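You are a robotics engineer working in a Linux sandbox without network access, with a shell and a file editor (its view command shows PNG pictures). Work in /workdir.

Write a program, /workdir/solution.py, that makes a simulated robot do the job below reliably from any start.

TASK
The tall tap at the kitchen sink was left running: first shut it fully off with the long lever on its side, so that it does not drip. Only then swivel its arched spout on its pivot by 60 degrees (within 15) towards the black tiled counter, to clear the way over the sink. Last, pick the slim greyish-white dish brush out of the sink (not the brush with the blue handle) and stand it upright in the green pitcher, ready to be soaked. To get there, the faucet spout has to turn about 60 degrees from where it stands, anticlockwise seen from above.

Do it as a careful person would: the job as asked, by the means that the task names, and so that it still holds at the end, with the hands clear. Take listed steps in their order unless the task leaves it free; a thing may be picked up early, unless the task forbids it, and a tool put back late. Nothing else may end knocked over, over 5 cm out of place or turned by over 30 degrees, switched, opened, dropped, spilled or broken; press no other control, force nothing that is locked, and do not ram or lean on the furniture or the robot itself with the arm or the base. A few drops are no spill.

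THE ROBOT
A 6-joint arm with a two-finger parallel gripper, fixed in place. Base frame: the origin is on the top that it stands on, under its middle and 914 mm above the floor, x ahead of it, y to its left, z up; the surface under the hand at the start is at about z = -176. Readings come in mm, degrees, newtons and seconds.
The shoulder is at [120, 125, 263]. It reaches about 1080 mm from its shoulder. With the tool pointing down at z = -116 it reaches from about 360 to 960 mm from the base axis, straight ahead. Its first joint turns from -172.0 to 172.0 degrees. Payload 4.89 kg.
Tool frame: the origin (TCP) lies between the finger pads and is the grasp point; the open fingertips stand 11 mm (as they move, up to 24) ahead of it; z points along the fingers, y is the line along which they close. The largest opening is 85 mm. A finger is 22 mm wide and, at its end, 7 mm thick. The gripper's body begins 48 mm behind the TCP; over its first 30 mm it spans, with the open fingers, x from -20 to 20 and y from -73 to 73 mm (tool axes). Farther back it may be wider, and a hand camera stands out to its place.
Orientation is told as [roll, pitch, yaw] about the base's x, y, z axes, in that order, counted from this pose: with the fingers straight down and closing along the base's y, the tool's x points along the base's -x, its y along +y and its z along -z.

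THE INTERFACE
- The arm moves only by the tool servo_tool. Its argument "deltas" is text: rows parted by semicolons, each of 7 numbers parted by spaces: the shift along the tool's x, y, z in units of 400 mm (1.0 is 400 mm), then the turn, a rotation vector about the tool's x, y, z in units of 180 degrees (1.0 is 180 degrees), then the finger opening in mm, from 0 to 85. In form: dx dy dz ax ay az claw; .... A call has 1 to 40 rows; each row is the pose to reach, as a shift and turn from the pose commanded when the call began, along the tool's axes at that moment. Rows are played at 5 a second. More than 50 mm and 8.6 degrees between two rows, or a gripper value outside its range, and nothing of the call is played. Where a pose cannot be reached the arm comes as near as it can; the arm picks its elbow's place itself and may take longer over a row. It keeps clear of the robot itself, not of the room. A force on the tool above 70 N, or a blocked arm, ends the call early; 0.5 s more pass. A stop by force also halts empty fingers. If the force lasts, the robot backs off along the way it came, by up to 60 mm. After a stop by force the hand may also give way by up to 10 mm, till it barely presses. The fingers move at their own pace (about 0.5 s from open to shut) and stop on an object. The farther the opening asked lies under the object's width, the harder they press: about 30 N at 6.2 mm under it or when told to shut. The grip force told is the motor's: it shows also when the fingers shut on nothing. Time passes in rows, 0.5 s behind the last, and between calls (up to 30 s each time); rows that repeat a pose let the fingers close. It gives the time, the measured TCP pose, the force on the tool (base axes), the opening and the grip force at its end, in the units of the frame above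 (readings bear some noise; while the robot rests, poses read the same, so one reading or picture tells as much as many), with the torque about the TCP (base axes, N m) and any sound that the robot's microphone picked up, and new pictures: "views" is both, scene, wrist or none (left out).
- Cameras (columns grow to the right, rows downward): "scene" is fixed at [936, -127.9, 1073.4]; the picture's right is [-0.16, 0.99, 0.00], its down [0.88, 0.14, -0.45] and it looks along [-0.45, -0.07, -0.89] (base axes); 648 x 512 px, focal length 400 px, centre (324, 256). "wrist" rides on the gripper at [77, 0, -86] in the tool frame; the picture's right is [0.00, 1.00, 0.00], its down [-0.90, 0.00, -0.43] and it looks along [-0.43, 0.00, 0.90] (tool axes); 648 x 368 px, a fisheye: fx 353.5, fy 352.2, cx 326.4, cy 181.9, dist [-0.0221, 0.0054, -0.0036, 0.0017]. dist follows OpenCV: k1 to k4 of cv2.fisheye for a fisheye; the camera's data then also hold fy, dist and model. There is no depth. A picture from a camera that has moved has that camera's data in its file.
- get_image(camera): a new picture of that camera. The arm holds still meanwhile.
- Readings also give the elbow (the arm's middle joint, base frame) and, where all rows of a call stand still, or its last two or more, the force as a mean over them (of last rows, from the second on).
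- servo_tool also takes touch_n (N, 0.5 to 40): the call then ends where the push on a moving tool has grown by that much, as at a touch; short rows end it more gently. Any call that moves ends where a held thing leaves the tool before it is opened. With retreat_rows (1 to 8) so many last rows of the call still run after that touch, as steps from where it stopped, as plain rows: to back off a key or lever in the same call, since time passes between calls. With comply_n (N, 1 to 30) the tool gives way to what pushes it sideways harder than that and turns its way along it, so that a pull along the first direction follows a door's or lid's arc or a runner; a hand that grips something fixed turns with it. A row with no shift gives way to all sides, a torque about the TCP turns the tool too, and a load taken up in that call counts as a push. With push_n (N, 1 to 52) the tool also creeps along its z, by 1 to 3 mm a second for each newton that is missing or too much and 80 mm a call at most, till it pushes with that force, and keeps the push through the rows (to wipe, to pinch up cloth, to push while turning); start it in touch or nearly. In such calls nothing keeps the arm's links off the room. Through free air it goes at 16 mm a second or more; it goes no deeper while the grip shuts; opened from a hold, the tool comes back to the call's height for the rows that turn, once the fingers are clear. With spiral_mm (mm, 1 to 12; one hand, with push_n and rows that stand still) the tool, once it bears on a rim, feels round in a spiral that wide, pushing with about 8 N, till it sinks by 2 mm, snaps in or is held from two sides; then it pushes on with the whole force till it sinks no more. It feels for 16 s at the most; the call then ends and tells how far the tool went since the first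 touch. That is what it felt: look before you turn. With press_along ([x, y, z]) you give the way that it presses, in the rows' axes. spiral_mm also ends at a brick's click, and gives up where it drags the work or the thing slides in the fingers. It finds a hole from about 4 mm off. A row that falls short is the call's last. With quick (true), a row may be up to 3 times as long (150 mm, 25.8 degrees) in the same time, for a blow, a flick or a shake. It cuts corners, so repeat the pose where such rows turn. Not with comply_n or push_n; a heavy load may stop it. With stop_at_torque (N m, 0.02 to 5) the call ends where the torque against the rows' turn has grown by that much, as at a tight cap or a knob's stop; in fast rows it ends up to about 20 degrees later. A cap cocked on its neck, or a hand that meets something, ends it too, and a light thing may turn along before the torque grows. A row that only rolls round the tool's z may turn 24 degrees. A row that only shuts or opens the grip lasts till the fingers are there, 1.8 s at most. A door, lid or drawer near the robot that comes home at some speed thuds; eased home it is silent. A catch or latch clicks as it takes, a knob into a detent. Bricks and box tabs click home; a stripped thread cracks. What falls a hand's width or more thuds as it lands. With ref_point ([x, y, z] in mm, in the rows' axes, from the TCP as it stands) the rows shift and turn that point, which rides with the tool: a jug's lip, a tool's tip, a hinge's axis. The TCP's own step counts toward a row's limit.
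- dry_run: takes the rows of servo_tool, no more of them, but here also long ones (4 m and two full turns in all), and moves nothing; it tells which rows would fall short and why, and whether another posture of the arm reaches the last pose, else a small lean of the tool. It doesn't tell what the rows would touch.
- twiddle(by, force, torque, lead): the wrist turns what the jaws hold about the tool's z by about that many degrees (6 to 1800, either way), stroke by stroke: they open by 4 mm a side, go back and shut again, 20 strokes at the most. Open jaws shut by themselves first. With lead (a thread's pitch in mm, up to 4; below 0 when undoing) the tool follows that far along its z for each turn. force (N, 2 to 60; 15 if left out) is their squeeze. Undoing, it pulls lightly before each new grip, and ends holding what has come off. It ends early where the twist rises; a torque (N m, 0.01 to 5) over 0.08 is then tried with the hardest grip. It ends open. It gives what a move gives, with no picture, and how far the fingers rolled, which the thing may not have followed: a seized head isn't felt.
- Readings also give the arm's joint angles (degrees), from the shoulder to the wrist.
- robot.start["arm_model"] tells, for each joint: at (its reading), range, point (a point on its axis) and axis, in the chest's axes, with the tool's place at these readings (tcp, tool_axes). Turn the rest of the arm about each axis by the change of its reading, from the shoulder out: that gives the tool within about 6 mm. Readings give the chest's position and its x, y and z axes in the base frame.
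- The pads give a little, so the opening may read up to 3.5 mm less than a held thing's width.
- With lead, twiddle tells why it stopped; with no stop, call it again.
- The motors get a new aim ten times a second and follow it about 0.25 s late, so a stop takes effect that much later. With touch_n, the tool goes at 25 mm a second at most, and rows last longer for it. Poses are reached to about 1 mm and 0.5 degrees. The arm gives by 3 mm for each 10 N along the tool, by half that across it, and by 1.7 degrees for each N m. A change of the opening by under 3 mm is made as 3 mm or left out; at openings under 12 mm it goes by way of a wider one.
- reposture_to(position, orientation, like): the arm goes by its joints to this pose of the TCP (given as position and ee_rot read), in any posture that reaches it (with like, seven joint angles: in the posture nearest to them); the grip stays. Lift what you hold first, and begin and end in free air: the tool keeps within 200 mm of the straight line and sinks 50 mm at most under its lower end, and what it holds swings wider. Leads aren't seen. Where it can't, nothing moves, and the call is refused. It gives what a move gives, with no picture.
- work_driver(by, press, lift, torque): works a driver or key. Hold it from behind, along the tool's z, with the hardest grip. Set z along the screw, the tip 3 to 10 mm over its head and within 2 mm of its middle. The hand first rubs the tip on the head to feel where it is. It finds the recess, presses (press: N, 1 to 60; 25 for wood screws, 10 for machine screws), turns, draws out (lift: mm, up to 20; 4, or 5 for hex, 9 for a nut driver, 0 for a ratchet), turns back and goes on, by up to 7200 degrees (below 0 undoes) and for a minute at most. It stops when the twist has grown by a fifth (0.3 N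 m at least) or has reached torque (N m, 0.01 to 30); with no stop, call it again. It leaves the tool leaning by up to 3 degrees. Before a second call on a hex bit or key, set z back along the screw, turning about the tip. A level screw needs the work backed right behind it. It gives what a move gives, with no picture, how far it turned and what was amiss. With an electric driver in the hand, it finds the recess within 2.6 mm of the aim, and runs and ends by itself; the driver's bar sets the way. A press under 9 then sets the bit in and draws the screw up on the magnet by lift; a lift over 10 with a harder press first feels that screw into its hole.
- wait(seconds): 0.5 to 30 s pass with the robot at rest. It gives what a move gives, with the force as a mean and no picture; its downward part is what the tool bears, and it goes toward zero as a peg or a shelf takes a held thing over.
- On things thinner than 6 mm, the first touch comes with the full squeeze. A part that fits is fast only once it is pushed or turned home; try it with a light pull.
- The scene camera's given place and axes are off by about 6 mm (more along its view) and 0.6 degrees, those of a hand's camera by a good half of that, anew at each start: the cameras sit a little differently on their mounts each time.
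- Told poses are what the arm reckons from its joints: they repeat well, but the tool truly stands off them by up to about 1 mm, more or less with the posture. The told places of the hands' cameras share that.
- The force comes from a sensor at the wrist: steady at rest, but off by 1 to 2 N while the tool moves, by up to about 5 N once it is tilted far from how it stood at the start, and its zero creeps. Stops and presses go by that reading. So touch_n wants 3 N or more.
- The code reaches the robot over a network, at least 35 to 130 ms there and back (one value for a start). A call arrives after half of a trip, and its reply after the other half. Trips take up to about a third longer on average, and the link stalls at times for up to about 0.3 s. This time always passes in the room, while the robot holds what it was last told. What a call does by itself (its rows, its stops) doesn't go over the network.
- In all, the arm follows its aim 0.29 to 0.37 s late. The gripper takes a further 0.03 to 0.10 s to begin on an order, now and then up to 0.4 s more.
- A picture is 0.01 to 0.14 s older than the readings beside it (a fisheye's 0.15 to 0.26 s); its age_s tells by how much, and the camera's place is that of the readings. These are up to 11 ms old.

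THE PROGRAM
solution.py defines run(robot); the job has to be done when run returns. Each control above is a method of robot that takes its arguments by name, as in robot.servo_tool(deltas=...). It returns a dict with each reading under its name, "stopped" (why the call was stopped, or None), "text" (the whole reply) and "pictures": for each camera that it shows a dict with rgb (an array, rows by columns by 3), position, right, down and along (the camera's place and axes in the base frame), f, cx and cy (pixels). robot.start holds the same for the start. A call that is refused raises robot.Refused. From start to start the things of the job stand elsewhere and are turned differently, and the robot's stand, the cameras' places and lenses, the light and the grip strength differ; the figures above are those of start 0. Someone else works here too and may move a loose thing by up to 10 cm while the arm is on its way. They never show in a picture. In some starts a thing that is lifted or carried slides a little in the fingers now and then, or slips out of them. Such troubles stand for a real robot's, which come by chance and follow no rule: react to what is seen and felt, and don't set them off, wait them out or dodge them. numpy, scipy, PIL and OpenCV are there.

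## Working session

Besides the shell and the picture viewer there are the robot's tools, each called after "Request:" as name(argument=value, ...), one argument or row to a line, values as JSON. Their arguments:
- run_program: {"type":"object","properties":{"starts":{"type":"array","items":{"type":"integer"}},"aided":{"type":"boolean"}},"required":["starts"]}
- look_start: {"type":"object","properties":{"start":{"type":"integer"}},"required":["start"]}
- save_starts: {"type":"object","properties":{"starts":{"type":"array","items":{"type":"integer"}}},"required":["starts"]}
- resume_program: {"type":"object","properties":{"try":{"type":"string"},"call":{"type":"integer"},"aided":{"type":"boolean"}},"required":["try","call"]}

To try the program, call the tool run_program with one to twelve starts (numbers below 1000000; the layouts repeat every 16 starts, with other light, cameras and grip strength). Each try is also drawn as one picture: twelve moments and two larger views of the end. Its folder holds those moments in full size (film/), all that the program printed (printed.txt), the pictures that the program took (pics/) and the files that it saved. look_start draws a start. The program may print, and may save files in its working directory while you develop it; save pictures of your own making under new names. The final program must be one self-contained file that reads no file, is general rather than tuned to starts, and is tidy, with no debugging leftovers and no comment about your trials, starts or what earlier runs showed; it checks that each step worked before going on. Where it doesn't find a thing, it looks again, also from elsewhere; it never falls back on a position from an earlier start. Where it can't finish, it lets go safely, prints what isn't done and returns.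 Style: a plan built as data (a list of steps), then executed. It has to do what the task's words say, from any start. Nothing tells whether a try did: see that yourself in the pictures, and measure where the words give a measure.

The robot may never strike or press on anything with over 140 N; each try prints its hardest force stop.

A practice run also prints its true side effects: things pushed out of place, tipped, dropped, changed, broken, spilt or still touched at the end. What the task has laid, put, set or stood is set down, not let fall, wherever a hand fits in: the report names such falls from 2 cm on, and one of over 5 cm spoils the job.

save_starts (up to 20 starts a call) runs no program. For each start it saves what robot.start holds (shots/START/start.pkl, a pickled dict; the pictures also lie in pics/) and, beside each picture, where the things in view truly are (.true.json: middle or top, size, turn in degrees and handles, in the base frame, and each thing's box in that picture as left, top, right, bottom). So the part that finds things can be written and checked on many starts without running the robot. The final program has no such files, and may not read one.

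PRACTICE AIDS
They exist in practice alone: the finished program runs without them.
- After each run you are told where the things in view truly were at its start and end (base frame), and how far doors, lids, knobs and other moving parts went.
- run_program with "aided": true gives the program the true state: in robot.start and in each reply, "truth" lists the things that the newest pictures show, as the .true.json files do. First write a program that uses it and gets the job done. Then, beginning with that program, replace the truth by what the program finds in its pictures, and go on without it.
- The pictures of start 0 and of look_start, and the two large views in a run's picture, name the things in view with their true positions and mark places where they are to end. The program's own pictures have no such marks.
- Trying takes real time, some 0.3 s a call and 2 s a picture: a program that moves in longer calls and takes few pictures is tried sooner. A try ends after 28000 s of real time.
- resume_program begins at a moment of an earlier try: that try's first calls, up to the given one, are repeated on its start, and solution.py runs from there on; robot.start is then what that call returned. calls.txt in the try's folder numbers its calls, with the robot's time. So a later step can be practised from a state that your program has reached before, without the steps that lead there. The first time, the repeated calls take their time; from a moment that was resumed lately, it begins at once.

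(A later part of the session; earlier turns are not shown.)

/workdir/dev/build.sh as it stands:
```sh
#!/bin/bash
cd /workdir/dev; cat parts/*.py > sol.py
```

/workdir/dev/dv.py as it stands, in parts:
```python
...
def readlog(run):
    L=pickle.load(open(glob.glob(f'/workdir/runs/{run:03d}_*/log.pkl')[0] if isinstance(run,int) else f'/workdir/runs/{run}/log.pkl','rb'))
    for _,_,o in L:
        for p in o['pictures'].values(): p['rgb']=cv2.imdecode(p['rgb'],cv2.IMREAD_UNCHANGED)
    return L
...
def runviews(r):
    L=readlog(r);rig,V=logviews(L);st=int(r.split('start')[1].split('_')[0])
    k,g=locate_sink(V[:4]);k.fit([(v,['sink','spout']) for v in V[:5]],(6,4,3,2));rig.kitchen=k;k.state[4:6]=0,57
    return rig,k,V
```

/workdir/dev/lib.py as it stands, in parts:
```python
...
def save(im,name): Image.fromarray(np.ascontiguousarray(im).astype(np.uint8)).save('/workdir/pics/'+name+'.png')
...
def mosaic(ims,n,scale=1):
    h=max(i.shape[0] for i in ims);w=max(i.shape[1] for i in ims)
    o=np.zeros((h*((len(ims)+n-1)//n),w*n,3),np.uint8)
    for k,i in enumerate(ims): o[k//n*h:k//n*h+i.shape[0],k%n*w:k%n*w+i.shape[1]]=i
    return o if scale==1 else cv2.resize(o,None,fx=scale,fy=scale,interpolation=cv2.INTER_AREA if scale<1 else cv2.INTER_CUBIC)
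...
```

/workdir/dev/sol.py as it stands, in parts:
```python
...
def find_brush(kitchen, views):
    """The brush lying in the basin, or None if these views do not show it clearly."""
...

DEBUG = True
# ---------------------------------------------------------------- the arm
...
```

```bash
cd /workdir/dev; cat exp2b.py exp3.py logwrap.py; cat dv.py lib.py sim.py
```

```text
def lever_grip(angle,fingers):
    _,_,knee,tip=lever_knots(angle)[:,:3]
    return knee+.62*(tip-knee),tool_axes(fingers,knee-tip)
def lever_way(fingers,angle):
    return [shifted(backed(lever_grip(angle,fingers),150),35*X),backed(lever_grip(angle,fingers),60),lever_grip(angle,fingers)]
def spout_grip(angle,phi,lean):
    n=spin(X,-phi)@Z;t=np.cross(n,X);S=spin(Z,angle)
    return S@(np.array([0,105,295])+110*n),S@spin(t,lean)@tool_axes(-n,t)
def dense(stops,step=20):
    return [stops[0]]+[p for a,b in zip(stops,stops[1:]) for p in between(a,b,step,8)]
def run(robot):
    rig=Rig(robot)
    V=[rig.view(n,p) for n,p in robot.start['pictures'].items()]
    rig.kitchen,g=locate_sink(V);print(g,rig.kitchen.state)
    if rig.clearance([rig.pose])<30: rig.move(shifted(rig.pose,130*Y))
    rig.travel(looking((-170,330,620),(-20,170,0),-X))
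    V+=[rig.view('wrist'),rig.view('scene')]
    rig.kitchen,g=locate_sink(V);k=rig.kitchen;print(g,k.state)
    SIDE=looking((-130,260,400),(-90,60,100),(1,0,0))
    rig.travel(SIDE);V.append(rig.view('wrist'))
    S=[(v,['sink','spout']) for v in V[:-1]]+[(V[-1],['sink','spout','lever'])]
    print(k.fit(S,(6,4,3,2)),k.state)
    opts=[heading(a,d) for a in(-78,-80,-76,-82,-74) for d in(34,31,37)]
    way=lambda f:[backed(p,8) for p in dense(lever_way(f,45)+lever_way(f,0)[::-1])]
    f=rig.roomiest(opts,way,opening=44,without=['lever']);print('fingers',f*100,rig.clearance(way(f),44,['lever']))
    rig.travel(lever_way(f,k.lever)[0],opening=44);S.append((rig.view('wrist'),['lever','spout']))
    print(k.fit(S,(6,4,3,2)),k.state)
    th0=k.lever;_,near,grip=lever_way(f,th0)
    rig.move(near)
    rig.play(between(rig.pose,grip,8,5),touch_n=8);rig.wait();zero=rig.force
    rig.set_opening(0);y=grip[1][:,1];off=(rig.pose[0]-grip[0])@y;print('off',off,(rig.force-zero)@grip[1])
    G=lambda th:backed(shifted(lever_grip(th,f),1.3*off*lever_grip(th,f)[1][:,1]),.14*(th0-max(th,0)))
    last=th0
    for th in (2,-3,-8):
        rig.play([G(a) for a in np.linspace(last,th,int((last-th)/3)+2)[1:]]);last=th
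        print('th',th,(rig.pose[0]-G(th)[0])@G(th)[1],(rig.force-zero)@G(th)[1],'tang',round((rig.force-zero)@spin(X,max(th,0))@Y,1))
    rig.view('wrist')
    rig.set_opening(44);rig.move(backed(rig.pose,60),shifted(backed(rig.pose,150),35*X));v=rig.view('wrist')
    print('lever seen',k.measure_angle([v],'lever',np.arange(-15,60,.5)));k.state[4]=0
    rig.travel(SIDE,85);v=rig.view('wrist')
    print('lever seen',k.measure_angle([v],'lever',np.arange(-15,60,.5)))
    opts=[(p,l) for l in(0,15,-15,25,-25) for p in(30,40,20)]
    o=rig.roomiest(opts,lambda o:[backed(spout_grip(a,*o),b) for a,b in((0,80),(0,0),(20,0),(40,0),(60,0),(60,40),(60,80))],opening=50,without=['spout']);print(o)
    rig.travel(backed(spout_grip(k.spout,*o),80),50);rig.view('wrist')
    rig.play(between(rig.pose,spout_grip(k.spout,*o),10,5),touch_n=8);rig.wait();zero=rig.force
    rig.set_opening(0);last=k.spout
    for a in(58,):
        rig.play([spout_grip(b,*o) for b in np.linspace(last,a,int((a-last)/2.5)+2)[1:]]);last=a
        P=spout_grip(a,*o);print('sp',a,(rig.pose[0]-P[0])@P[1],(rig.force-zero)@P[1])
    rig.set_opening(50);k.state[5]=57;rig.move(backed(rig.pose,80))
    brush_part(rig)


def brush_grip(brush,distance,tilt,lean):
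    d=brush.direction;down=spin(d,lean)@unit(np.dot(Z,d)*d-Z)
    axes=tool_axes(np.cos(np.radians(tilt))*down+np.sin(np.radians(tilt))*d,d)
    return backed((brush.at(distance),axes),(24-5.5+11*abs(np.sin(np.radians(tilt)))/np.cos(np.radians(tilt))))
def holding(held,tip,azimuth,slant):
    """pose that puts the tip of the held brush there, hanging slant degrees back from the vertical"""
    rod=heading(azimuth,90+slant)
    axes=tool_axes(rod,heading(azimuth))@tool_axes(held.direction,Z).T
    return tip-axes@held.tip,axes
def standing_way(held,pitcher,azimuth,slant):
    c=pitcher.centre
    over=holding(held,c+40*Z,azimuth,slant);mouth=holding(held,c-50*Z,azimuth,slant)
    low=holding(held,c+PITCHER_FLOOR*Z-slant*1.6*heading(azimuth),azimuth,slant)
    look=over[0],tool_axes(heading(azimuth,88),-heading(azimuth))
    return look,over,mouth,low
def brush_part(rig):
    k=rig.kitchen;V=[]
    for eye,t in(((60,270,520),(20,230,-100)),((150,250,340),(130,260,-170))):
        rig.travel(looking(eye,t,-Y),85);V.append(rig.view('wrist'))
    brush,pitcher=find_brush(k,V),find_pitcher(k,V);rig.loose=pitcher.spheres
    opts=[(d,t,l) for l in(0,10,-10) for t in(15,10,5) for d in(45,60)]
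    o=rig.roomiest(opts,lambda o:[shifted(brush_grip(brush,*o),h*Z) for h in(0,50,100,150,200)],wanted=12,opening=32);print(o,rig.clearance([brush_grip(brush,*o)],32))
    grip=brush_grip(brush,*o)
    rig.travel(shifted(grip,190*Z),32);v=rig.view('wrist');find_brush(k,[v]+V[-1:])
    rig.move(shifted(grip,70*Z));rig.view('wrist')
    rig.play(between(rig.pose,shifted(grip,10*Z),5,5),touch_n=5)
    rig.play(between(rig.pose,shifted(grip,-10*Z),1.5,5),touch_n=4);print('touch',rig.pose[0]-grip[0],rig.reading['text'][-300:])
    rig.move(shifted(rig.pose,2.5*Z));rig.view('wrist');rig.set_opening(0);rig.view('wrist')
    held=brush.seen_from(rig.pose);print(held.tail,held.direction,held.aside);held.tail[1]=held.direction[1]=0;rig.load=held.spheres
    rig.move(shifted(rig.pose,40*Z),step=10);rig.view('wrist')
    rig.move(shifted(rig.pose,180*Z))
    opts=[(a,s) for s in(8,12) for a in(-15,0,-30,15,-45,30,-60)]
    way=lambda o:through(list(standing_way(held,pitcher,*o)),40)
    o=rig.roomiest(opts,way,wanted=30,loaded=False);print(o,rig.clearance(way(o),loaded=False))
    rig.travel(standing_way(held,pitcher,*o)[0]);v=rig.view('wrist');pitcher=find_pitcher(k,[v]) or pitcher
    _,over,mouth,low=standing_way(held,pitcher,*o)
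    rig.move(over);rig.view('wrist');find_pitcher(k,[rig.view('scene')])
    rig.play(through([rig.pose,mouth,shifted(low,60*Z)],5),touch_n=4);find_pitcher(k,[rig.view('wrist')])
    rig.play(through([rig.pose,shifted(low,10*Z)],5),touch_n=4)
    rig.play(through([rig.pose,shifted(low,-20*Z)],1.5),touch_n=3);print('touch',rig.pose[0]-low[0]);rig.view('wrist');rig.view('scene')
    rig.set_opening(45);rig.load=rig.load[:0];rig.view('wrist')
    rig.move(backed(rig.pose,70),step=10);rig.view('wrist')
    rig.move(shifted(rig.pose,150*Z))
    rig.travel(looking(pitcher.centre+(-120,0,380),pitcher.centre,-Y),85);rig.view('wrist');o=rig.robot.get_image(camera='scene');print(o.get('truth'))


# ---- development wrapper
class _Log:
    def __init__(s, r):
        s._r = r; s.start = r.start; s.Refused = r.Refused; s.log = [('start', {}, s._lite(r.start))]
    def _lite(s, o):
        o = dict(o); o['pictures'] = {n: {**p, 'rgb': cv2.imencode('.png', np.ascontiguousarray(p['rgb']))[1]} for n, p in (o.get('pictures') or {}).items()}
        return o
    def __getattr__(s, n):
        def f(**kw):
            o = getattr(s._r, n)(**kw); s.log.append((n, kw, s._lite(o)))
            if n != 'get_image' and VERBOSE: print(' ', len(s.log) - 1, n, {k: v for k, v in kw.items() if k != 'deltas'}, *[o.get(k) for k in ('t', 'position', 'wrist_force', 'moment', 'opening', 'gripper_force', 'stopped')], *[f'{k}={v}' for k, v in o.items() if 'sound' in k or 'hear' in k])
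            return o
        return f
VERBOSE = True
_run = run
def run(robot):
    import pickle
    np.set_printoptions(suppress=True, precision=1, linewidth=200)
    w = _Log(robot)
    try: _run(w)
    finally: pickle.dump(w.log, open('log.pkl', 'wb'))
import lib,time,sys,re,ast,glob,pickle
from sol import *
import sol
np.set_printoptions(suppress=True,precision=1,linewidth=200)
def mkviews(d,arm):
    q=np.array(d['joint angles'])[Arm.MOVING]
    R=Rotation.from_euler('xyz',d['ee_rot'],degrees=True).as_matrix()@DOWN
    H=placed(hand_spheres(d['opening']),R,np.array(d['position']))
    S=np.vstack([*arm.links(q),H,STAND])
    return {n:View(n,p,(np.array(d['position']),R),S) for n,p in d['pictures'].items()}
def overlay(k,v,parts=('sink','lever','spout'),scale=1,extra=()):
    im=cv2.resize((v.rgb*(.6+.4*v.free[...,None])).astype(np.uint8),None,fx=scale,fy=scale,interpolation=cv2.INTER_CUBIC)
    P=[o[0] for o,_ in k.outlines(v,k.state,parts)]+list(extra)
    for p in P:
        for uv in k.project(v,p): cv2.circle(im,np.int32(((uv+.5)*scale-.5)*16),16,(0,255,255),-1,cv2.LINE_AA,4)
    return im
def readlog(run):
    L=pickle.load(open(glob.glob(f'/workdir/runs/{run:03d}_*/log.pkl')[0] if isinstance(run,int) else f'/workdir/runs/{run}/log.pkl','rb'))
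    for _,_,o in L:
        for p in o['pictures'].values(): p['rgb']=cv2.imdecode(p['rgb'],cv2.IMREAD_UNCHANGED)
    return L
class Fake:
    def __init__(s,start): s.start=start
def logviews(L):
    rig=Rig(Fake(L[0][2]));out=[]
    for i,(n,kw,o) in enumerate(L):
        if 'position' in o and n!='get_image': rig.reading=o
        for c,p in o['pictures'].items():
            v=rig.view(c,p);v.call=i;out.append(v)
    return rig,out
def gaps(S,obs):
    d=np.maximum(BLOCKS[:,0]-S[:,None,:3],S[:,None,:3]-BLOCKS[:,1])
    b=(np.linalg.norm(np.maximum(d,0),axis=2)+np.minimum(d.max(2),0)-S[:,3:]).min(0)
    o={f'blk{i}':x for i,x in enumerate(b)}
    for n,O in obs.items(): o[n]=(np.linalg.norm(S[:,None,:3]-O[None,:,:3],axis=2)-S[:,3:]-O[:,3]).min()
    return o
def runviews(r):
    L=readlog(r);rig,V=logviews(L);st=int(r.split('start')[1].split('_')[0])
    k,g=locate_sink(V[:4]);k.fit([(v,['sink','spout']) for v in V[:5]],(6,4,3,2));rig.kitchen=k;k.state[4:6]=0,57
    return rig,k,V
import numpy as np, cv2, pickle, json, glob, os
from PIL import Image
def project(cam,P):
    P=np.asarray(P,float); d=P-np.asarray(cam['position'],float)
    x,y,z=d@np.asarray(cam['right']),d@np.asarray(cam['down']),d@np.asarray(cam['along'])
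    if cam.get('model')=='fisheye':
        r=np.hypot(x,y)+1e-9; t=np.arctan2(r,z); k=cam['dist']; t2=t*t
        s=t*(1+t2*(k[0]+t2*(k[1]+t2*(k[2]+t2*k[3]))))/r
        return np.stack([cam['cx']+cam['f']*s*x,cam['cy']+cam['fy']*s*y],-1)
    z=np.maximum(z,1e-3)
    return np.stack([cam['cx']+cam['f']*x/z,cam['cy']+cam['f']*y/z],-1)
def ray(cam,uv):
    uv=np.asarray(uv,float)
    x=(uv[...,0]-cam['cx'])/cam['f']; y=(uv[...,1]-cam['cy'])/cam.get('fy',cam['f'])
    if cam.get('model')=='fisheye':
        r=np.hypot(x,y)+1e-9;k=cam['dist'];t=r.copy()
        for _ in range(8):
            t2=t*t;t=r/(1+t2*(k[0]+t2*(k[1]+t2*(k[2]+t2*k[3]))))
        x,y,z=x/r*np.sin(t),y/r*np.sin(t),np.cos(t)
    else: z=np.ones_like(x)
    d=x[...,None]*np.asarray(cam['right'])+y[...,None]*np.asarray(cam['down'])+z[...,None]*np.asarray(cam['along'])
    return d/np.linalg.norm(d,axis=-1,keepdims=True)
def tri(obs):
    A=np.zeros((3,3));b=np.zeros(3)
    for cam,uv in obs:
        d=ray(cam,uv);M=np.eye(3)-np.outer(d,d);A+=M;b+=M@np.asarray(cam['position'])
    p=np.linalg.solve(A,b)
    return p,[np.round(project(c,p)-uv,1) for c,uv in obs]
def start(s): return pickle.load(open(f'/workdir/shots/{s}/start.pkl','rb'))
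def truth(s):
    seen={}
    for c in ['scene','wrist']:
        for t in json.load(open(f'/workdir/shots/{s}/pics/000_{c}.true.json'))['things']: seen[t['name']]=t
    return seen
def frame(s):
    t=truth(s);a=t['faucet lever']['axis'];p=t['faucet spout']['pivot']
    return p[0],p[1],np.arctan2(a[1],a[0])
def Rz(a): return np.array([[np.cos(a),-np.sin(a),0],[np.sin(a),np.cos(a),0],[0,0,1]])
def toK(cam,fr):
    R=Rz(fr[2]);c=dict(cam)
    c['position']=R.T@(np.asarray(cam['position'])-[fr[0],fr[1],0])
    for k in('right','down','along'): c[k]=R.T@np.asarray(cam[k])
    return c
def ortho(cam,z,u0,u1,v0,v1,res=1.0):
    U,V=np.meshgrid(np.arange(u0,u1,res),np.arange(v1,v0,-res))
    uv=project(cam,np.stack([U,V,np.full_like(U,z)],-1)).astype(np.float32)
    return cv2.remap(cam['rgb'],uv[...,0],uv[...,1],cv2.INTER_CUBIC)
def grid(im,u0,u1,v0,v1,res=1.0,step=50):
    im=im.copy()
    for u in range(int(np.ceil(u0/step))*step,int(u1),step):
        x=int((u-u0)/res);cv2.line(im,(x,0),(x,8),(255,255,0));cv2.putText(im,str(u),(x-10,20),0,.35,(255,255,0))
        for v in range(int(np.ceil(v0/step))*step,int(v1),step): cv2.circle(im,(x,int((v1-v)/res)),1,(0,255,255),-1)
    for v in range(int(np.ceil(v0/step))*step,int(v1),step):
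        y=int((v1-v)/res);cv2.line(im,(0,y),(8,y),(255,255,0));cv2.putText(im,str(v),(10,y+4),0,.35,(255,255,0))
    return im
def save(im,name): Image.fromarray(np.ascontiguousarray(im).astype(np.uint8)).save('/workdir/pics/'+name+'.png')
def load(png):
    c=json.load(open(png[:-4]+'.json'));c={k:(np.array(v) if isinstance(v,list) else v) for k,v in c.items()}
    c['rgb']=np.array(Image.open(png).convert('RGB'));return c
def mosaic(ims,n,scale=1):
    h=max(i.shape[0] for i in ims);w=max(i.shape[1] for i in ims)
    o=np.zeros((h*((len(ims)+n-1)//n),w*n,3),np.uint8)
    for k,i in enumerate(ims): o[k//n*h:k//n*h+i.shape[0],k%n*w:k%n*w+i.shape[1]]=i
    return o if scale==1 else cv2.resize(o,None,fx=scale,fy=scale,interpolation=cv2.INTER_AREA if scale<1 else cv2.INTER_CUBIC)
ALL=sorted(int(os.path.basename(p)) for p in glob.glob('/workdir/shots/*'))
def plane(cam,o,a,b,B,res=1.0,step=50):
    u0,u1,v0,v1=B
    U,V=np.meshgrid(np.arange(u0,u1,res),np.arange(v1,v0,-res))
    uv=project(cam,np.asarray(o,float)+U[...,None]*np.asarray(a,float)+V[...,None]*np.asarray(b,float)).astype(np.float32)
    im=cv2.remap(cam['rgb'],uv[...,0],uv[...,1],cv2.INTER_CUBIC)
    return grid(im,*B,res,step) if step else im
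# kinematic dry run of a dev program with canned perception
from dv import *
class Kin:
    def __init__(s,st):
        s.start=lib.start(st);s.arm=Arm(s.start);s.r=dict(s.start);s.t=0
        s.pose=np.array(s.r['position'],float),Rotation.from_euler('xyz',s.r['ee_rot'],degrees=True).as_matrix()@DOWN
    def servo_tool(s,deltas,**kw):
        rows=np.array([[float(x) for x in r.split()] for r in deltas.split(';')]);p,R=s.pose;prev=s.pose
        for r in rows:
            cur=p+R@r[:3]*400,R@spin(r[3:6],180)
            assert np.linalg.norm(cur[0]-prev[0])<50 and np.linalg.norm(turn_between(prev[1],cur[1]))<8.6,(cur[0]-prev[0],turn_between(prev[1],cur[1]))
            prev=cur
        s.pose=cur;q=s.arm.inverse(*cur);s.t+=len(rows)/5+.5
        s.r=dict(s.r,position=cur[0],ee_rot=Rotation.from_matrix(cur[1]@DOWN).as_euler('xyz',degrees=True),opening=rows[-1,6],stopped=None,t=s.t);s.r['joint angles']=np.insert(q,2,0)
        print('   ->',len(rows),cur[0],q);return s.r
    def wait(s,seconds):return s.r
    def get_image(s,camera):return s.start
if __name__=='__main__':
    st=int(sys.argv[2]);ns=sol.__dict__;exec(open(sys.argv[1]).read(),ns);fr=lib.frame(st)
    sol.locate_sink=lambda V:(Kitchen(fr[0],fr[1],np.degrees(fr[2])),1)
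    Kitchen.fit=lambda *a:1;Kitchen.measure_angle=lambda *a:(0,1)
    sol.find_brush=lambda *a:Brush(np.array([89,335,-176.]),np.array([0,-269,8.]),np.array([-8.,0,0]));pc=[float(x) for x in sys.argv[3:5]] or (259,309);sol.find_pitcher=lambda *a:Pitcher(pc,[200])
    f0=Rig.follow
    def follow(s,way,op=None):print('   gap',round(s.clearance(way,op)));f0(s,way,op)
    Rig.follow=follow
    ns['run'](Kin(st))
```

```bash
cd /workdir/dev; sed -i 's/^VERBOSE = True/VERBOSE = False/' logwrap.py; sed -i 's/^DEBUG = True/DEBUG = False/' parts/35_things.py; sh build.sh; cat > quiet.py <<'E'
_lines = []
def print(*a, **k): _lines.append(' '.join(str(x) for x in a)); open('notes.txt', 'w').write('\n'.join(_lines))
E
cat sol.py exp.py logwrap.py quiet.py > ../solution.py; ls ../runs | tail -3
```

```text
009_start7
009_start8
009_start9
```

Request:
run_program(
  starts=[10,11,12,13,14,15,21,22],
)

```text
start 10: the program ran to its end; ended at 124 s after 64 calls; force stops 0; side effects: none; picture: runs/010_start10/film.png
truly, at the start (base frame, mm): faucet lever middle [517.0, -396.0, 82.0], turned to 45.0 degrees (shut 0.0, open 45.0); faucet spout middle [610.0, -276.0, 315.0], turned to 0.0 degrees (shut 0.0, open 60.0); dish brush middle [692.0, -190.0, -166.0], turned -90.0 degrees; stoneware pitcher middle [836.0, -216.0, -85.0], turned 75.0 degrees
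truly, at the end (base frame, mm): faucet lever middle [517.0, -390.0, 84.0], turned to 0.0 degrees (shut 0.0, open 45.0); faucet spout middle [513.0, -329.0, 315.0], turned to 57.9 degrees (shut 0.0, open 60.0); dish brush middle [826.0, -232.0, -35.0], turned -59.0 degrees; stoneware pitcher middle [836.0, -216.0, -85.0], turned 75.0 degrees; soap dispenser pump middle [885.0, -400.0, 168.0], slid to -0.0 (shut 0.0, open 13.0); soap dispenser middle [875.0, -400.0, 78.0], turned 180.0 degrees; mint plant middle [681.0, -500.0, 412.0], turned -90.0 degrees; soap tray middle [830.0, -400.0, 14.0], turned -90.0 degrees; pothos cutting middle [941.0, -476.0, 426.0], turned -90.0 degrees; sink stopper middle [1005.0, -400.0, 19.0], turned -90.0 degrees
truly, parts that move: faucet lever turns from 0 (shut) to 45 (open) degrees: 45 at the start, -0 to 45 on the way, 0 at the end; faucet spout turns from 0 (shut) to 60 (open) degrees: 0 at the start, 0 to 57.9 on the way, 57.9 at the end; drinking water lever turns from 0 (shut) to 60 (open) degrees: 0 at the start, 0 to 0 on the way, 0 at the end; soap dispenser pump slides from 0 (shut) to 13 (open) mm: -0 at the start, -0 to -0 on the way, -0 at the end; sink window right crank turns from 0 (shut) to 720 (open) degrees: 0 at the start, 0 to 0 on the way, 0 at the end; sink window right sash turns from 0 (shut) to 40 (open) degrees: 0 at the start, 0 to 0 on the way, 0 at the end

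start 11: the program ran to its end; ended at 124 s after 65 calls; force stops 0; side effects: none; picture: runs/010_start11/film.png
truly, at the start (base frame, mm): faucet lever middle [517.0, -396.0, 82.0], turned to 45.0 degrees (shut 0.0, open 45.0); faucet spout middle [610.0, -276.0, 315.0], turned to 0.0 degrees (shut 0.0, open 60.0); dish brush middle [692.0, -190.0, -166.0], turned -90.0 degrees; stoneware pitcher middle [930.0, -73.0, -85.0], turned 95.0 degrees; jade plant middle [301.0, -495.0, 492.0], turned -90.0 degrees; sink window right sash middle [292.0, -618.0, 718.0], turned to 0.0 degrees (shut 0.0, open 40.0); sink window right crank middle [110.0, -555.0, 355.0], turned to 0.0 degrees (shut 0.0, open 720.0); mint plant middle [681.0, -500.0, 412.0], turned -90.0 degrees
truly, at the end (base frame, mm): faucet lever middle [517.0, -390.0, 84.0], turned to 0.0 degrees (shut 0.0, open 45.0); faucet spout middle [514.0, -329.0, 315.0], turned to 57.7 degrees (shut 0.0, open 60.0); dish brush middle [938.0, -95.0, -35.0], turned 0.0 degrees; stoneware pitcher middle [930.0, -73.0, -85.0], turned 95.0 degrees; soap dispenser pump middle [885.0, -400.0, 168.0], slid to -0.0 (shut 0.0, open 13.0); soap dispenser middle [875.0, -400.0, 78.0], turned 180.0 degrees; soap tray middle [830.0, -400.0, 14.0], turned -90.0 degrees
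truly, parts that move: faucet lever turns from 0 (shut) to 45 (open) degrees: 45 at the start, -0 to 45 on the way, 0 at the end; faucet spout turns from 0 (shut) to 60 (open) degrees: 0 at the start, 0 to 57.7 on the way, 57.7 at the end; sink window right sash turns from 0 (shut) to 40 (open) degrees: 0 at the start, 0 to 0 on the way, 0 at the end; sink window right crank turns from 0 (shut) to 720 (open) degrees: 0 at the start, 0 to 0 on the way, 0 at the end; drinking water lever turns from 0 (shut) to 60 (open) degrees: 0 at the start, 0 to 0 on the way, 0 at the end; soap dispenser pump slides from 0 (shut) to 13 (open) mm: -0 at the start, -0 to -0 on the way, -0 at the end

start 12: the program crashed; ended at 71 s after 33 calls; force stops 0; side effects: none; picture: runs/010_start12/film.png
truly, at the start (base frame, mm): faucet lever middle [517.0, -396.0, 82.0], turned to 45.0 degrees (shut 0.0, open 45.0); faucet spout middle [610.0, -276.0, 315.0], turned to 0.0 degrees (shut 0.0, open 60.0); dish brush middle [692.0, -190.0, -166.0], turned -90.0 degrees; stoneware pitcher middle [884.0, -69.0, -85.0], turned 152.0 degrees; jade plant middle [301.0, -495.0, 492.0], turned -90.0 degrees; sink window right sash middle [292.0, -618.0, 718.0], turned to 0.0 degrees (shut 0.0, open 40.0); sink window right crank middle [110.0, -555.0, 355.0], turned to 0.0 degrees (shut 0.0, open 720.0)
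truly, at the end (base frame, mm): faucet lever middle [517.0, -390.0, 84.0], turned to 0.0 degrees (shut 0.0, open 45.0); faucet spout middle [513.0, -330.0, 315.0], turned to 58.1 degrees (shut 0.0, open 60.0); dish brush middle [692.0, -190.0, -166.0], turned -90.0 degrees; stoneware pitcher middle [884.0, -69.0, -85.0], turned 152.0 degrees; soap dispenser pump middle [885.0, -400.0, 168.0], slid to -0.0 (shut 0.0, open 13.0); soap dispenser middle [875.0, -400.0, 78.0], turned 180.0 degrees; soap tray middle [830.0, -400.0, 14.0], turned -90.0 degrees; mint plant middle [681.0, -500.0, 412.0], turned -90.0 degrees; sink stopper middle [1005.0, -400.0, 19.0], turned -90.0 degrees
truly, parts that move: faucet lever turns from 0 (shut) to 45 (open) degrees: 45 at the start, -0 to 45 on the way, 0 at the end; faucet spout turns from 0 (shut) to 60 (open) degrees: 0 at the start, -0.2 to 58.1 on the way, 58.1 at the end; sink window right sash turns from 0 (shut) to 40 (open) degrees: 0 at the start, 0 to 0 on the way, 0 at the end; sink window right crank turns from 0 (shut) to 720 (open) degrees: 0 at the start, 0 to 0 on the way, 0 at the end; drinking water lever turns from 0 (shut) to 60 (open) degrees: 0 at the start, 0 to 0 on the way, 0 at the end; soap dispenser pump slides from 0 (shut) to 13 (open) mm: -0 at the start, -0 to -0 on the way, -0 at the end
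Traceback (most recent call last):
  File "solution.py", line 910, in run
    try: _run(w)
         ~~~~^^^
  File "solution.py", line 886, in run
    brush_part(rig)
    ~~~~~~~~~~^^^^^
  File "solution.py", line 813, in brush_part
    o=rig.roomiest(opts,lambda o:[shifted(brush_grip(brush,*o),h*Z) for h in(0,50,100,150,200)],wanted=12,opening=32);print(o,rig.clearance([brush_grip(brush,*o)],32))
  File "solution.py", line 712, in roomiest
    gap = self.clearance(way_of(option), enough=widest, **how)
                         ~~~~~~^^^^^^^^
  File "solution.py", line 813, in <lambda>
    o=rig.roomiest(opts,lambda o:[shifted(brush_grip(brush,*o),h*Z) for h in(0,50,100,150,200)],wanted=12,opening=32);print(o,rig.clearance([brush_grip(brush,*o)],32))
                                          ~~~~~~~~~~^^^^^^^^^^
  File "solution.py", line 793, in brush_grip
    d=brush.direction;down=spin(d,lean)@unit(np.dot(Z,d)*d-Z)
      ^^^^^^^^^^^^^^^
AttributeError: 'NoneType' object has no attribute 'direction'

start 13: the program ran to its end; ended at 117 s after 64 calls; force stops 0; side effects: none; picture: runs/010_start13/film.png
truly, at the start (base frame, mm): faucet lever middle [517.0, -396.0, 82.0], turned to 45.0 degrees (shut 0.0, open 45.0); faucet spout middle [610.0, -276.0, 315.0], turned to 0.0 degrees (shut 0.0, open 60.0); dish brush middle [692.0, -190.0, -166.0], turned -90.0 degrees; stoneware pitcher middle [888.0, -177.0, -85.0], turned -126.0 degrees; jade plant middle [301.0, -495.0, 492.0], turned -90.0 degrees
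truly, at the end (base frame, mm): faucet lever middle [517.0, -390.0, 84.0], turned to 0.0 degrees (shut 0.0, open 45.0); faucet spout middle [514.0, -329.0, 315.0], turned to 57.8 degrees (shut 0.0, open 60.0); dish brush middle [885.0, -156.0, -35.0], turned -15.0 degrees; stoneware pitcher middle [888.0, -177.0, -85.0], turned -126.0 degrees; soap dispenser pump middle [885.0, -400.0, 168.0], slid to -0.0 (shut 0.0, open 13.0); soap dispenser middle [875.0, -400.0, 78.0], turned 180.0 degrees; soap tray middle [830.0, -400.0, 14.0], turned -90.0 degrees; mint plant middle [681.0, -500.0, 412.0], turned -90.0 degrees; sink stopper middle [1005.0, -400.0, 19.0], turned -90.0 degrees
truly, parts that move: faucet lever turns from 0 (shut) to 45 (open) degrees: 45 at the start, -0 to 45 on the way, 0 at the end; faucet spout turns from 0 (shut) to 60 (open) degrees: 0 at the start, -0.3 to 57.8 on the way, 57.8 at the end; drinking water lever turns from 0 (shut) to 60 (open) degrees: 0 at the start, 0 to 0 on the way, 0 at the end; soap dispenser pump slides from 0 (shut) to 13 (open) mm: -0 at the start, -0 to -0 on the way, -0 at the end; sink window right crank turns from 0 (shut) to 720 (open) degrees: 0 at the start, 0 to 0 on the way, 0 at the end; sink window right sash turns from 0 (shut) to 40 (open) degrees: 0 at the start, 0 to 0 on the way, 0 at the end; sink window left crank turns from 0 (shut) to 720 (open) degrees: 0 at the start, 0 to 0 on the way, 0 at the end

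start 14: the program ran to its end; ended at 125 s after 68 calls; force stops 0; side effects: none; picture: runs/010_start14/film.png
truly, at the start (base frame, mm): faucet lever middle [517.0, -396.0, 82.0], turned to 45.0 degrees (shut 0.0, open 45.0); faucet spout middle [610.0, -276.0, 315.0], turned to 0.0 degrees (shut 0.0, open 60.0); dish brush middle [692.0, -190.0, -166.0], turned -90.0 degrees; stoneware pitcher middle [861.0, -163.0, -85.0], turned 90.0 degrees; jade plant middle [301.0, -495.0, 492.0], turned -90.0 degrees; mint plant middle [681.0, -500.0, 412.0], turned -90.0 degrees; sink window right sash middle [292.0, -618.0, 718.0], turned to 0.0 degrees (shut 0.0, open 40.0)
truly, at the end (base frame, mm): faucet lever middle [517.0, -390.0, 84.0], turned to 0.0 degrees (shut 0.0, open 45.0); faucet spout middle [512.0, -332.0, 315.0], turned to 59.4 degrees (shut 0.0, open 60.0); dish brush middle [850.0, -183.0, -35.0], turned -16.0 degrees; stoneware pitcher middle [861.0, -163.0, -85.0], turned 90.0 degrees; soap dispenser pump middle [885.0, -400.0, 168.0], slid to -0.0 (shut 0.0, open 13.0); soap dispenser middle [875.0, -400.0, 78.0], turned 180.0 degrees; soap tray middle [830.0, -400.0, 14.0], turned -90.0 degrees; mint plant middle [681.0, -500.0, 412.0], turned -90.0 degrees; pothos cutting middle [941.0, -476.0, 426.0], turned -90.0 degrees; sink stopper middle [1005.0, -400.0, 19.0], turned -90.0 degrees
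truly, parts that move: faucet lever turns from 0 (shut) to 45 (open) degrees: 45 at the start, -0 to 45 on the way, 0 at the end; faucet spout turns from 0 (shut) to 60 (open) degrees: 0 at the start, -0.1 to 59.4 on the way, 59.4 at the end; sink window right sash turns from 0 (shut) to 40 (open) degrees: 0 at the start, 0 to 0 on the way, 0 at the end; drinking water lever turns from 0 (shut) to 60 (open) degrees: 0 at the start, 0 to 0 on the way, 0 at the end; soap dispenser pump slides from 0 (shut) to 13 (open) mm: -0 at the start, -0 to -0 on the way, -0 at the end; sink window right crank turns from 0 (shut) to 720 (open) degrees: 0 at the start, 0 to 0 on the way, 0 at the end; right tip-out tray turns from 0 (shut) to 40 (open) degrees: -0 at the start, -0 to -0 on the way, -0 at the end; sink window left crank turns from 0 (shut) to 720 (open) degrees: 0 at the start, 0 to 0 on the way, 0 at the end

start 15: the program ran to its end; ended at 125 s after 64 calls; force stops 0; side effects: none; picture: runs/010_start15/film.png
truly, at the start (base frame, mm): faucet lever middle [517.0, -396.0, 82.0], turned to 45.0 degrees (shut 0.0, open 45.0); faucet spout middle [610.0, -276.0, 315.0], turned to 0.0 degrees (shut 0.0, open 60.0); dish brush middle [692.0, -190.0, -166.0], turned -90.0 degrees; stoneware pitcher middle [880.0, -68.0, -85.0], turned -167.0 degrees; jade plant middle [301.0, -495.0, 492.0], turned -90.0 degrees; sink window right sash middle [292.0, -618.0, 718.0], turned to 0.0 degrees (shut 0.0, open 40.0)
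truly, at the end (base frame, mm): faucet lever middle [517.0, -390.0, 84.0], turned to 0.0 degrees (shut 0.0, open 45.0); faucet spout middle [513.0, -330.0, 315.0], turned to 57.9 degrees (shut 0.0, open 60.0); dish brush middle [895.0, -63.0, -35.0], turned 0.0 degrees; stoneware pitcher middle [880.0, -68.0, -85.0], turned -167.0 degrees; soap dispenser pump middle [885.0, -400.0, 168.0], slid to -0.0 (shut 0.0, open 13.0); soap dispenser middle [875.0, -400.0, 78.0], turned 180.0 degrees
truly, parts that move: faucet lever turns from 0 (shut) to 45 (open) degrees: 45 at the start, -0 to 45 on the way, 0 at the end; faucet spout turns from 0 (shut) to 60 (open) degrees: 0 at the start, -0.3 to 57.9 on the way, 57.9 at the end; sink window right sash turns from 0 (shut) to 40 (open) degrees: 0 at the start, 0 to 0 on the way, 0 at the end; drinking water lever turns from 0 (shut) to 60 (open) degrees: 0 at the start, 0 to 0 on the way, 0 at the end; soap dispenser pump slides from 0 (shut) to 13 (open) mm: -0 at the start, -0 to -0 on the way, -0 at the end; sink window right crank turns from 0 (shut) to 720 (open) degrees: 0 at the start, 0 to 0 on the way, 0 at the end; left tip-out tray turns from 0 (shut) to 40 (open) degrees: -0 at the start, -0 to -0 on the way, -0 at the end; right tip-out tray turns from 0 (shut) to 40 (open) degrees: -0 at the start, -0 to -0 on the way, -0 at the end

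start 21: the program crashed; ended at 91 s after 45 calls; force stops 0; side effects: dish brush is still touched; picture: runs/010_start21/film.png
truly, at the start (base frame, mm): faucet lever middle [85.0, -646.0, 82.0], turned to 45.0 degrees (shut 0.0, open 45.0); faucet spout middle [236.0, -627.0, 315.0], turned to 0.0 degrees (shut 0.0, open 60.0); dish brush middle [355.0, -624.0, -166.0], turned -135.0 degrees; stoneware pitcher middle [518.0, -777.0, -85.0], turned 171.0 degrees
truly, at the end (base frame, mm): faucet lever middle [90.0, -641.0, 84.0], turned to 0.0 degrees (shut 0.0, open 45.0); faucet spout middle [129.0, -596.0, 315.0], turned to 58.5 degrees (shut 0.0, open 60.0); dish brush middle [354.0, -623.0, 53.0], turned -127.0 degrees; stoneware pitcher middle [518.0, -777.0, -85.0], turned 171.0 degrees; soap tray middle [304.0, -870.0, 14.0], turned -135.0 degrees; soap dispenser middle [336.0, -902.0, 78.0], turned 135.0 degrees; soap dispenser pump middle [343.0, -909.0, 168.0], slid to -0.0 (shut 0.0, open 13.0); right tip-out tray middle [394.0, -248.0, -167.0], turned to -0.0 degrees (shut 0.0, open 40.0); sink stopper middle [428.0, -993.0, 19.0], turned -135.0 degrees
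truly, parts that move: faucet lever turns from 0 (shut) to 45 (open) degrees: 45 at the start, -0 to 45 on the way, 0 at the end; faucet spout turns from 0 (shut) to 60 (open) degrees: 0 at the start, 0 to 58.5 on the way, 58.5 at the end; drinking water lever turns from 0 (shut) to 60 (open) degrees: 0 at the start, 0 to 0 on the way, 0 at the end; soap dispenser pump slides from 0 (shut) to 13 (open) mm: -0 at the start, -0 to -0 on the way, -0 at the end; sink window right crank turns from 0 (shut) to 720 (open) degrees: 0 at the start, 0 to 0 on the way, 0 at the end; right tip-out tray turns from 0 (shut) to 40 (open) degrees: -0 at the start, -0 to -0 on the way, -0 at the end
Traceback (most recent call last):
  File "solution.py", line 910, in run
    try: _run(w)
         ~~~~^^^
  File "solution.py", line 886, in run
    brush_part(rig)
    ~~~~~~~~~~^^^^^
  File "solution.py", line 825, in brush_part
    o=rig.roomiest(opts,way,wanted=30,loaded=False);print(o,rig.clearance(way(o),loaded=False))
  File "solution.py", line 718, in roomiest
    raise Trouble("there is no room for the hand")
<run_path>.Trouble: there is no room for the hand

start 22: the program crashed; ended at 3 s after 2 calls; force stops 0; side effects: none; picture: runs/010_start22/film.png
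truly, at the start (base frame, mm): faucet lever middle [85.0, -575.0, 82.0], turned to 45.0 degrees (shut 0.0, open 45.0); faucet spout middle [236.0, -556.0, 315.0], turned to 0.0 degrees (shut 0.0, open 60.0); dish brush middle [355.0, -553.0, -166.0], turned -135.0 degrees; stoneware pitcher middle [472.0, -716.0, -85.0], turned -10.0 degrees; jade plant middle [-137.0, -492.0, 492.0], turned -135.0 degrees; sink window right sash middle [-230.0, -572.0, 718.0], turned to 0.0 degrees (shut 0.0, open 40.0); mint plant middle [128.0, -765.0, 412.0], turned -135.0 degrees
truly, at the end (base frame, mm): faucet lever middle [85.0, -575.0, 82.0], turned to 45.0 degrees (shut 0.0, open 45.0); faucet spout middle [236.0, -556.0, 315.0], turned to 0.0 degrees (shut 0.0, open 60.0); dish brush middle [355.0, -553.0, -166.0], turned -135.0 degrees; stoneware pitcher middle [472.0, -716.0, -85.0], turned -10.0 degrees; jade plant middle [-137.0, -492.0, 492.0], turned -135.0 degrees; sink window right sash middle [-230.0, -572.0, 718.0], turned to 0.0 degrees (shut 0.0, open 40.0); mint plant middle [128.0, -765.0, 412.0], turned -135.0 degrees
truly, parts that move: faucet lever turns from 0 (shut) to 45 (open) degrees: 45 at the start, 45 to 45 on the way, 45 at the end; faucet spout turns from 0 (shut) to 60 (open) degrees: 0 at the start, 0 to 0 on the way, 0 at the end; sink window right sash turns from 0 (shut) to 40 (open) degrees: 0 at the start, 0 to 0 on the way, 0 at the end
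Traceback (most recent call last):
  File "solution.py", line 910, in run
    try: _run(w)
         ~~~~^^^
  File "solution.py", line 850, in run
    if rig.clearance([rig.pose])<30: rig.move(shifted(rig.pose,130*Y))
                                     ~~~~~~~~^^^^^^^^^^^^^^^^^^^^^^^^^
  File "solution.py", line 755, in move
    self.follow([pose for a, b in zip([self.pose, *goals], goals)
    ~~~~~~~~~~~^^^^^^^^^^^^^^^^^^^^^^^^^^^^^^^^^^^^^^^^^^^^^^^^^^
  File "solution.py", line 751, in follow
    raise Trouble(f"the hand did not get where it was sent ({stopped or 'it fell short'})")
<run_path>.Trouble: the hand did not get where it was sent (it fell short)
```

```bash
cd /workdir/dev; cat ../runs/010_start12/notes.txt; echo; echo ---; cat ../runs/010_start21/notes.txt; echo; echo ---; cat ../runs/010_start22/notes.txt; echo; cat ../runs/010_start22/calls.txt | cut -c1-300; cat > r1.py <<'E'
from dv import *
L=readlog('010_start22')
for n,kw,o in L: print(n,o['text'][:900]);print()
rig,k,V=runviews('010_start12')
sol.DEBUG=True
for v in V[-2:]: find_brush(k,[v])
find_brush(k,V[-2:])
lib.save(lib.mosaic([v.rgb for v in V[-2:]],2),'m')
E
python r1.py
```

```text
0.867227687089727 [ 608.9 -399.     1.3   -0.6   45.     0.     1.5   -3.    -1.1    0.1   -0.    -0.    -0.2    0.3    6.9   -0.1   -0.     0.1]
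0.8009211534169596 [ 609.7 -397.8    0.6   -0.5   45.     0.     1.5   -3.    -1.1    0.     0.    -0.1    0.1    0.3    8.3   -0.1    0.     0. ]
0.7102251745328813 [ 609.8 -392.4   -0.2   -0.5   43.7   -0.     1.6   -3.    -1.1    0.     0.3   -0.     0.2   -0.2    8.7   -0.1    0.2   -0.1]
fingers [ 17.2 -81.1 -55.9] 19.82459351744852
0.702374549362449 [ 610.  -392.5   -0.2   -0.5   42.4    0.     1.6   -3.    -1.1    0.     0.3   -0.     0.2   -0.2    8.7   -0.1    0.2   -0.1]
off 0.06486615625883121 [ 0.5  1.2 -0.6]
th 2 [-1.1  1.7  2.7] [-1.2  8.2  8.4] tang -10.4
th -3 [-0.9  2.   1.7] [-1.2  7.5  6.8] tang -9.0
th -8 [-0.6  2.7  0.9] [-1.7 10.1  4.4] tang -8.4
lever seen (np.float64(-1.0), np.float64(0.23488989285590928))
lever seen (np.float64(-3.0), np.float64(0.266361117125138))
(30, 0)
sp 58 [-0.5  0.2  0.2] [-2.7  1.9  3.6]
---
0.8844103377817691 [ 160.1 -707.6   -0.2  -45.    45.     0.     2.7    4.    -2.     0.1   -0.     0.1    0.8    2.    -5.4   -0.4    0.2    0.1]
0.8559661693407247 [ 158.4 -707.8   -0.5  -44.9   45.     0.     2.8    4.    -1.7    0.2   -0.     0.1    0.8    1.8   -5.    -0.3    0.2   -0.1]
0.8132435871464401 [ 155.7 -706.8    0.2  -45.    44.2   -0.1    2.7    3.9   -1.7    0.4   -0.1    0.1    0.4    0.2   -6.    -0.3    0.2    0. ]
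fingers [ 14.9 -84.4 -51.5] 21.996792575264564
0.8087511173082849 [ 156.  -707.1    0.5  -44.9   42.7   -0.     2.7    3.9   -1.7    0.4   -0.1    0.     0.5    0.2   -6.2   -0.3    0.2   -0. ]
off 0.002116979884614098 [-1.2 -1.7 -0.8]
th 2 [-1.4  1.8  4.5] [-2.   5.  12.9] tang -13.5
th -3 [-1.2  2.   3.6] [-1.4  5.  11.3] tang -11.9
th -8 [-1.3  2.7  3.7] [-1.3  7.4 12.6] tang -13.9
lever seen (np.float64(0.0), np.float64(0.2092350879244942))
lever seen (np.float64(-1.5), np.float64(0.29781855599774726))
(30, 15)
sp 58 [-0.1  0.6 -0.2] [-2.7  2.1 -0.6]
(45, 15, 0) 12.260542008754555
touch [-0.5 -0.5  1.8] s allow a turn about the tool's z of: [280.0, -60.0]
chest position: [0.0, -0.2, 262.9]
chest axes: [[1.0, 0.0, 0.0], [0.0, 1.0, 0.0], [0.0, 0.0, 1.0]]
stopped in row 9: the force on the tool changed by as much as was asked; the commanded pose now lies on the row's line, as far along as the tool got
[-45.   -0.3  13. ] [1.  0.  0.3] [-0.  8. -0.]
---
0.6767505747448312 [ 154.1 -636.8    0.1  -45.2   45.     0.     3.    -1.3   -0.8   -0.    -0.1   -0.1    0.5    0.9   -2.5   -0.1    0.     0. ]
1 2.4 s servo_tool
2 3.4 s wait
start t: 0.0
position: [-27.1, -473.4, 640.2]
ee_rot: [0.0, 0.0, 0.0]
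wrist_force: [0.0, 0.0, 0.0]
moment: [0.0, 0.0, 0.0]
opening: 85.2
gripper_force: 0.1
joint angles: [-116.6, 3.0, 0.0, 57.2, 60.2, 90.0, -116.6]
elbow: [55.9, -22.9, 687.1]
chest position: [-0.1, -0.2, 263.0]
chest axes: [[1.0, 0.0, 0.0], [0.0, 1.0, 0.0], [0.0, 0.0, 1.0]]

servo_tool t: 2.4
position: [-21.4, -468.0, 639.9]
ee_rot: [0.0, 0.0, 0.0]
wrist_force: [-0.8, 0.3, -0.1]
moment: [-0.04, -0.09, 0.02]
opening: 85.2
gripper_force: 0.0
joint angles: [-116.2, 2.0, 0.0, 58.3, 60.3, 90.0, -116.2]
elbow: [59.9, -16.8, 687.8]
out of reach, approached as far as the arm can: row 1 (row 1: the arm would meet the robot's body; short by 14.0 mm and 0.0 degrees)
joints allow a turn about the tool's z of: [290.0, -50.0]
chest position: [-0.1, -0.2, 263.0]
chest axes: [[1.0, 0.0, 0.0], [0.0, 1.0, 0.0], [0.0, 0.0, 1.0]]

wait t: 3.4
position: [-21.3, -468.0, 640.0]
ee_rot: [0.0, 0.0, 0.0]
wrist_force: [-0.8, 0.0, -0.3]
mean force: [-0.76, 0.17, -0.08]
moment: [0.0, -0.09, 0.01]
opening: 85.2
gripper_force: 0.0
joint angles: [-116.2, 2.1, 0.0, 58.2, 60.3, 90.0, -116.2]
elbow: [59.9, -16.8, 687.8]
chest position: [-0.1, -0.2, 263.0]
chest axes: [[1.0, 0.0, 0.0], [0.0, 1.0, 0.0], [0.0, 0.0, 1.0]]

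brush 0.84 [  92.   335.5 -171. ] -90.0 next 0.46
brush 0.61 [  87.5  338.5 -171. ] -90.0 next 0.43
brush 0.59 [  90.5  338.5 -171. ] -90.0 next 0.30
```

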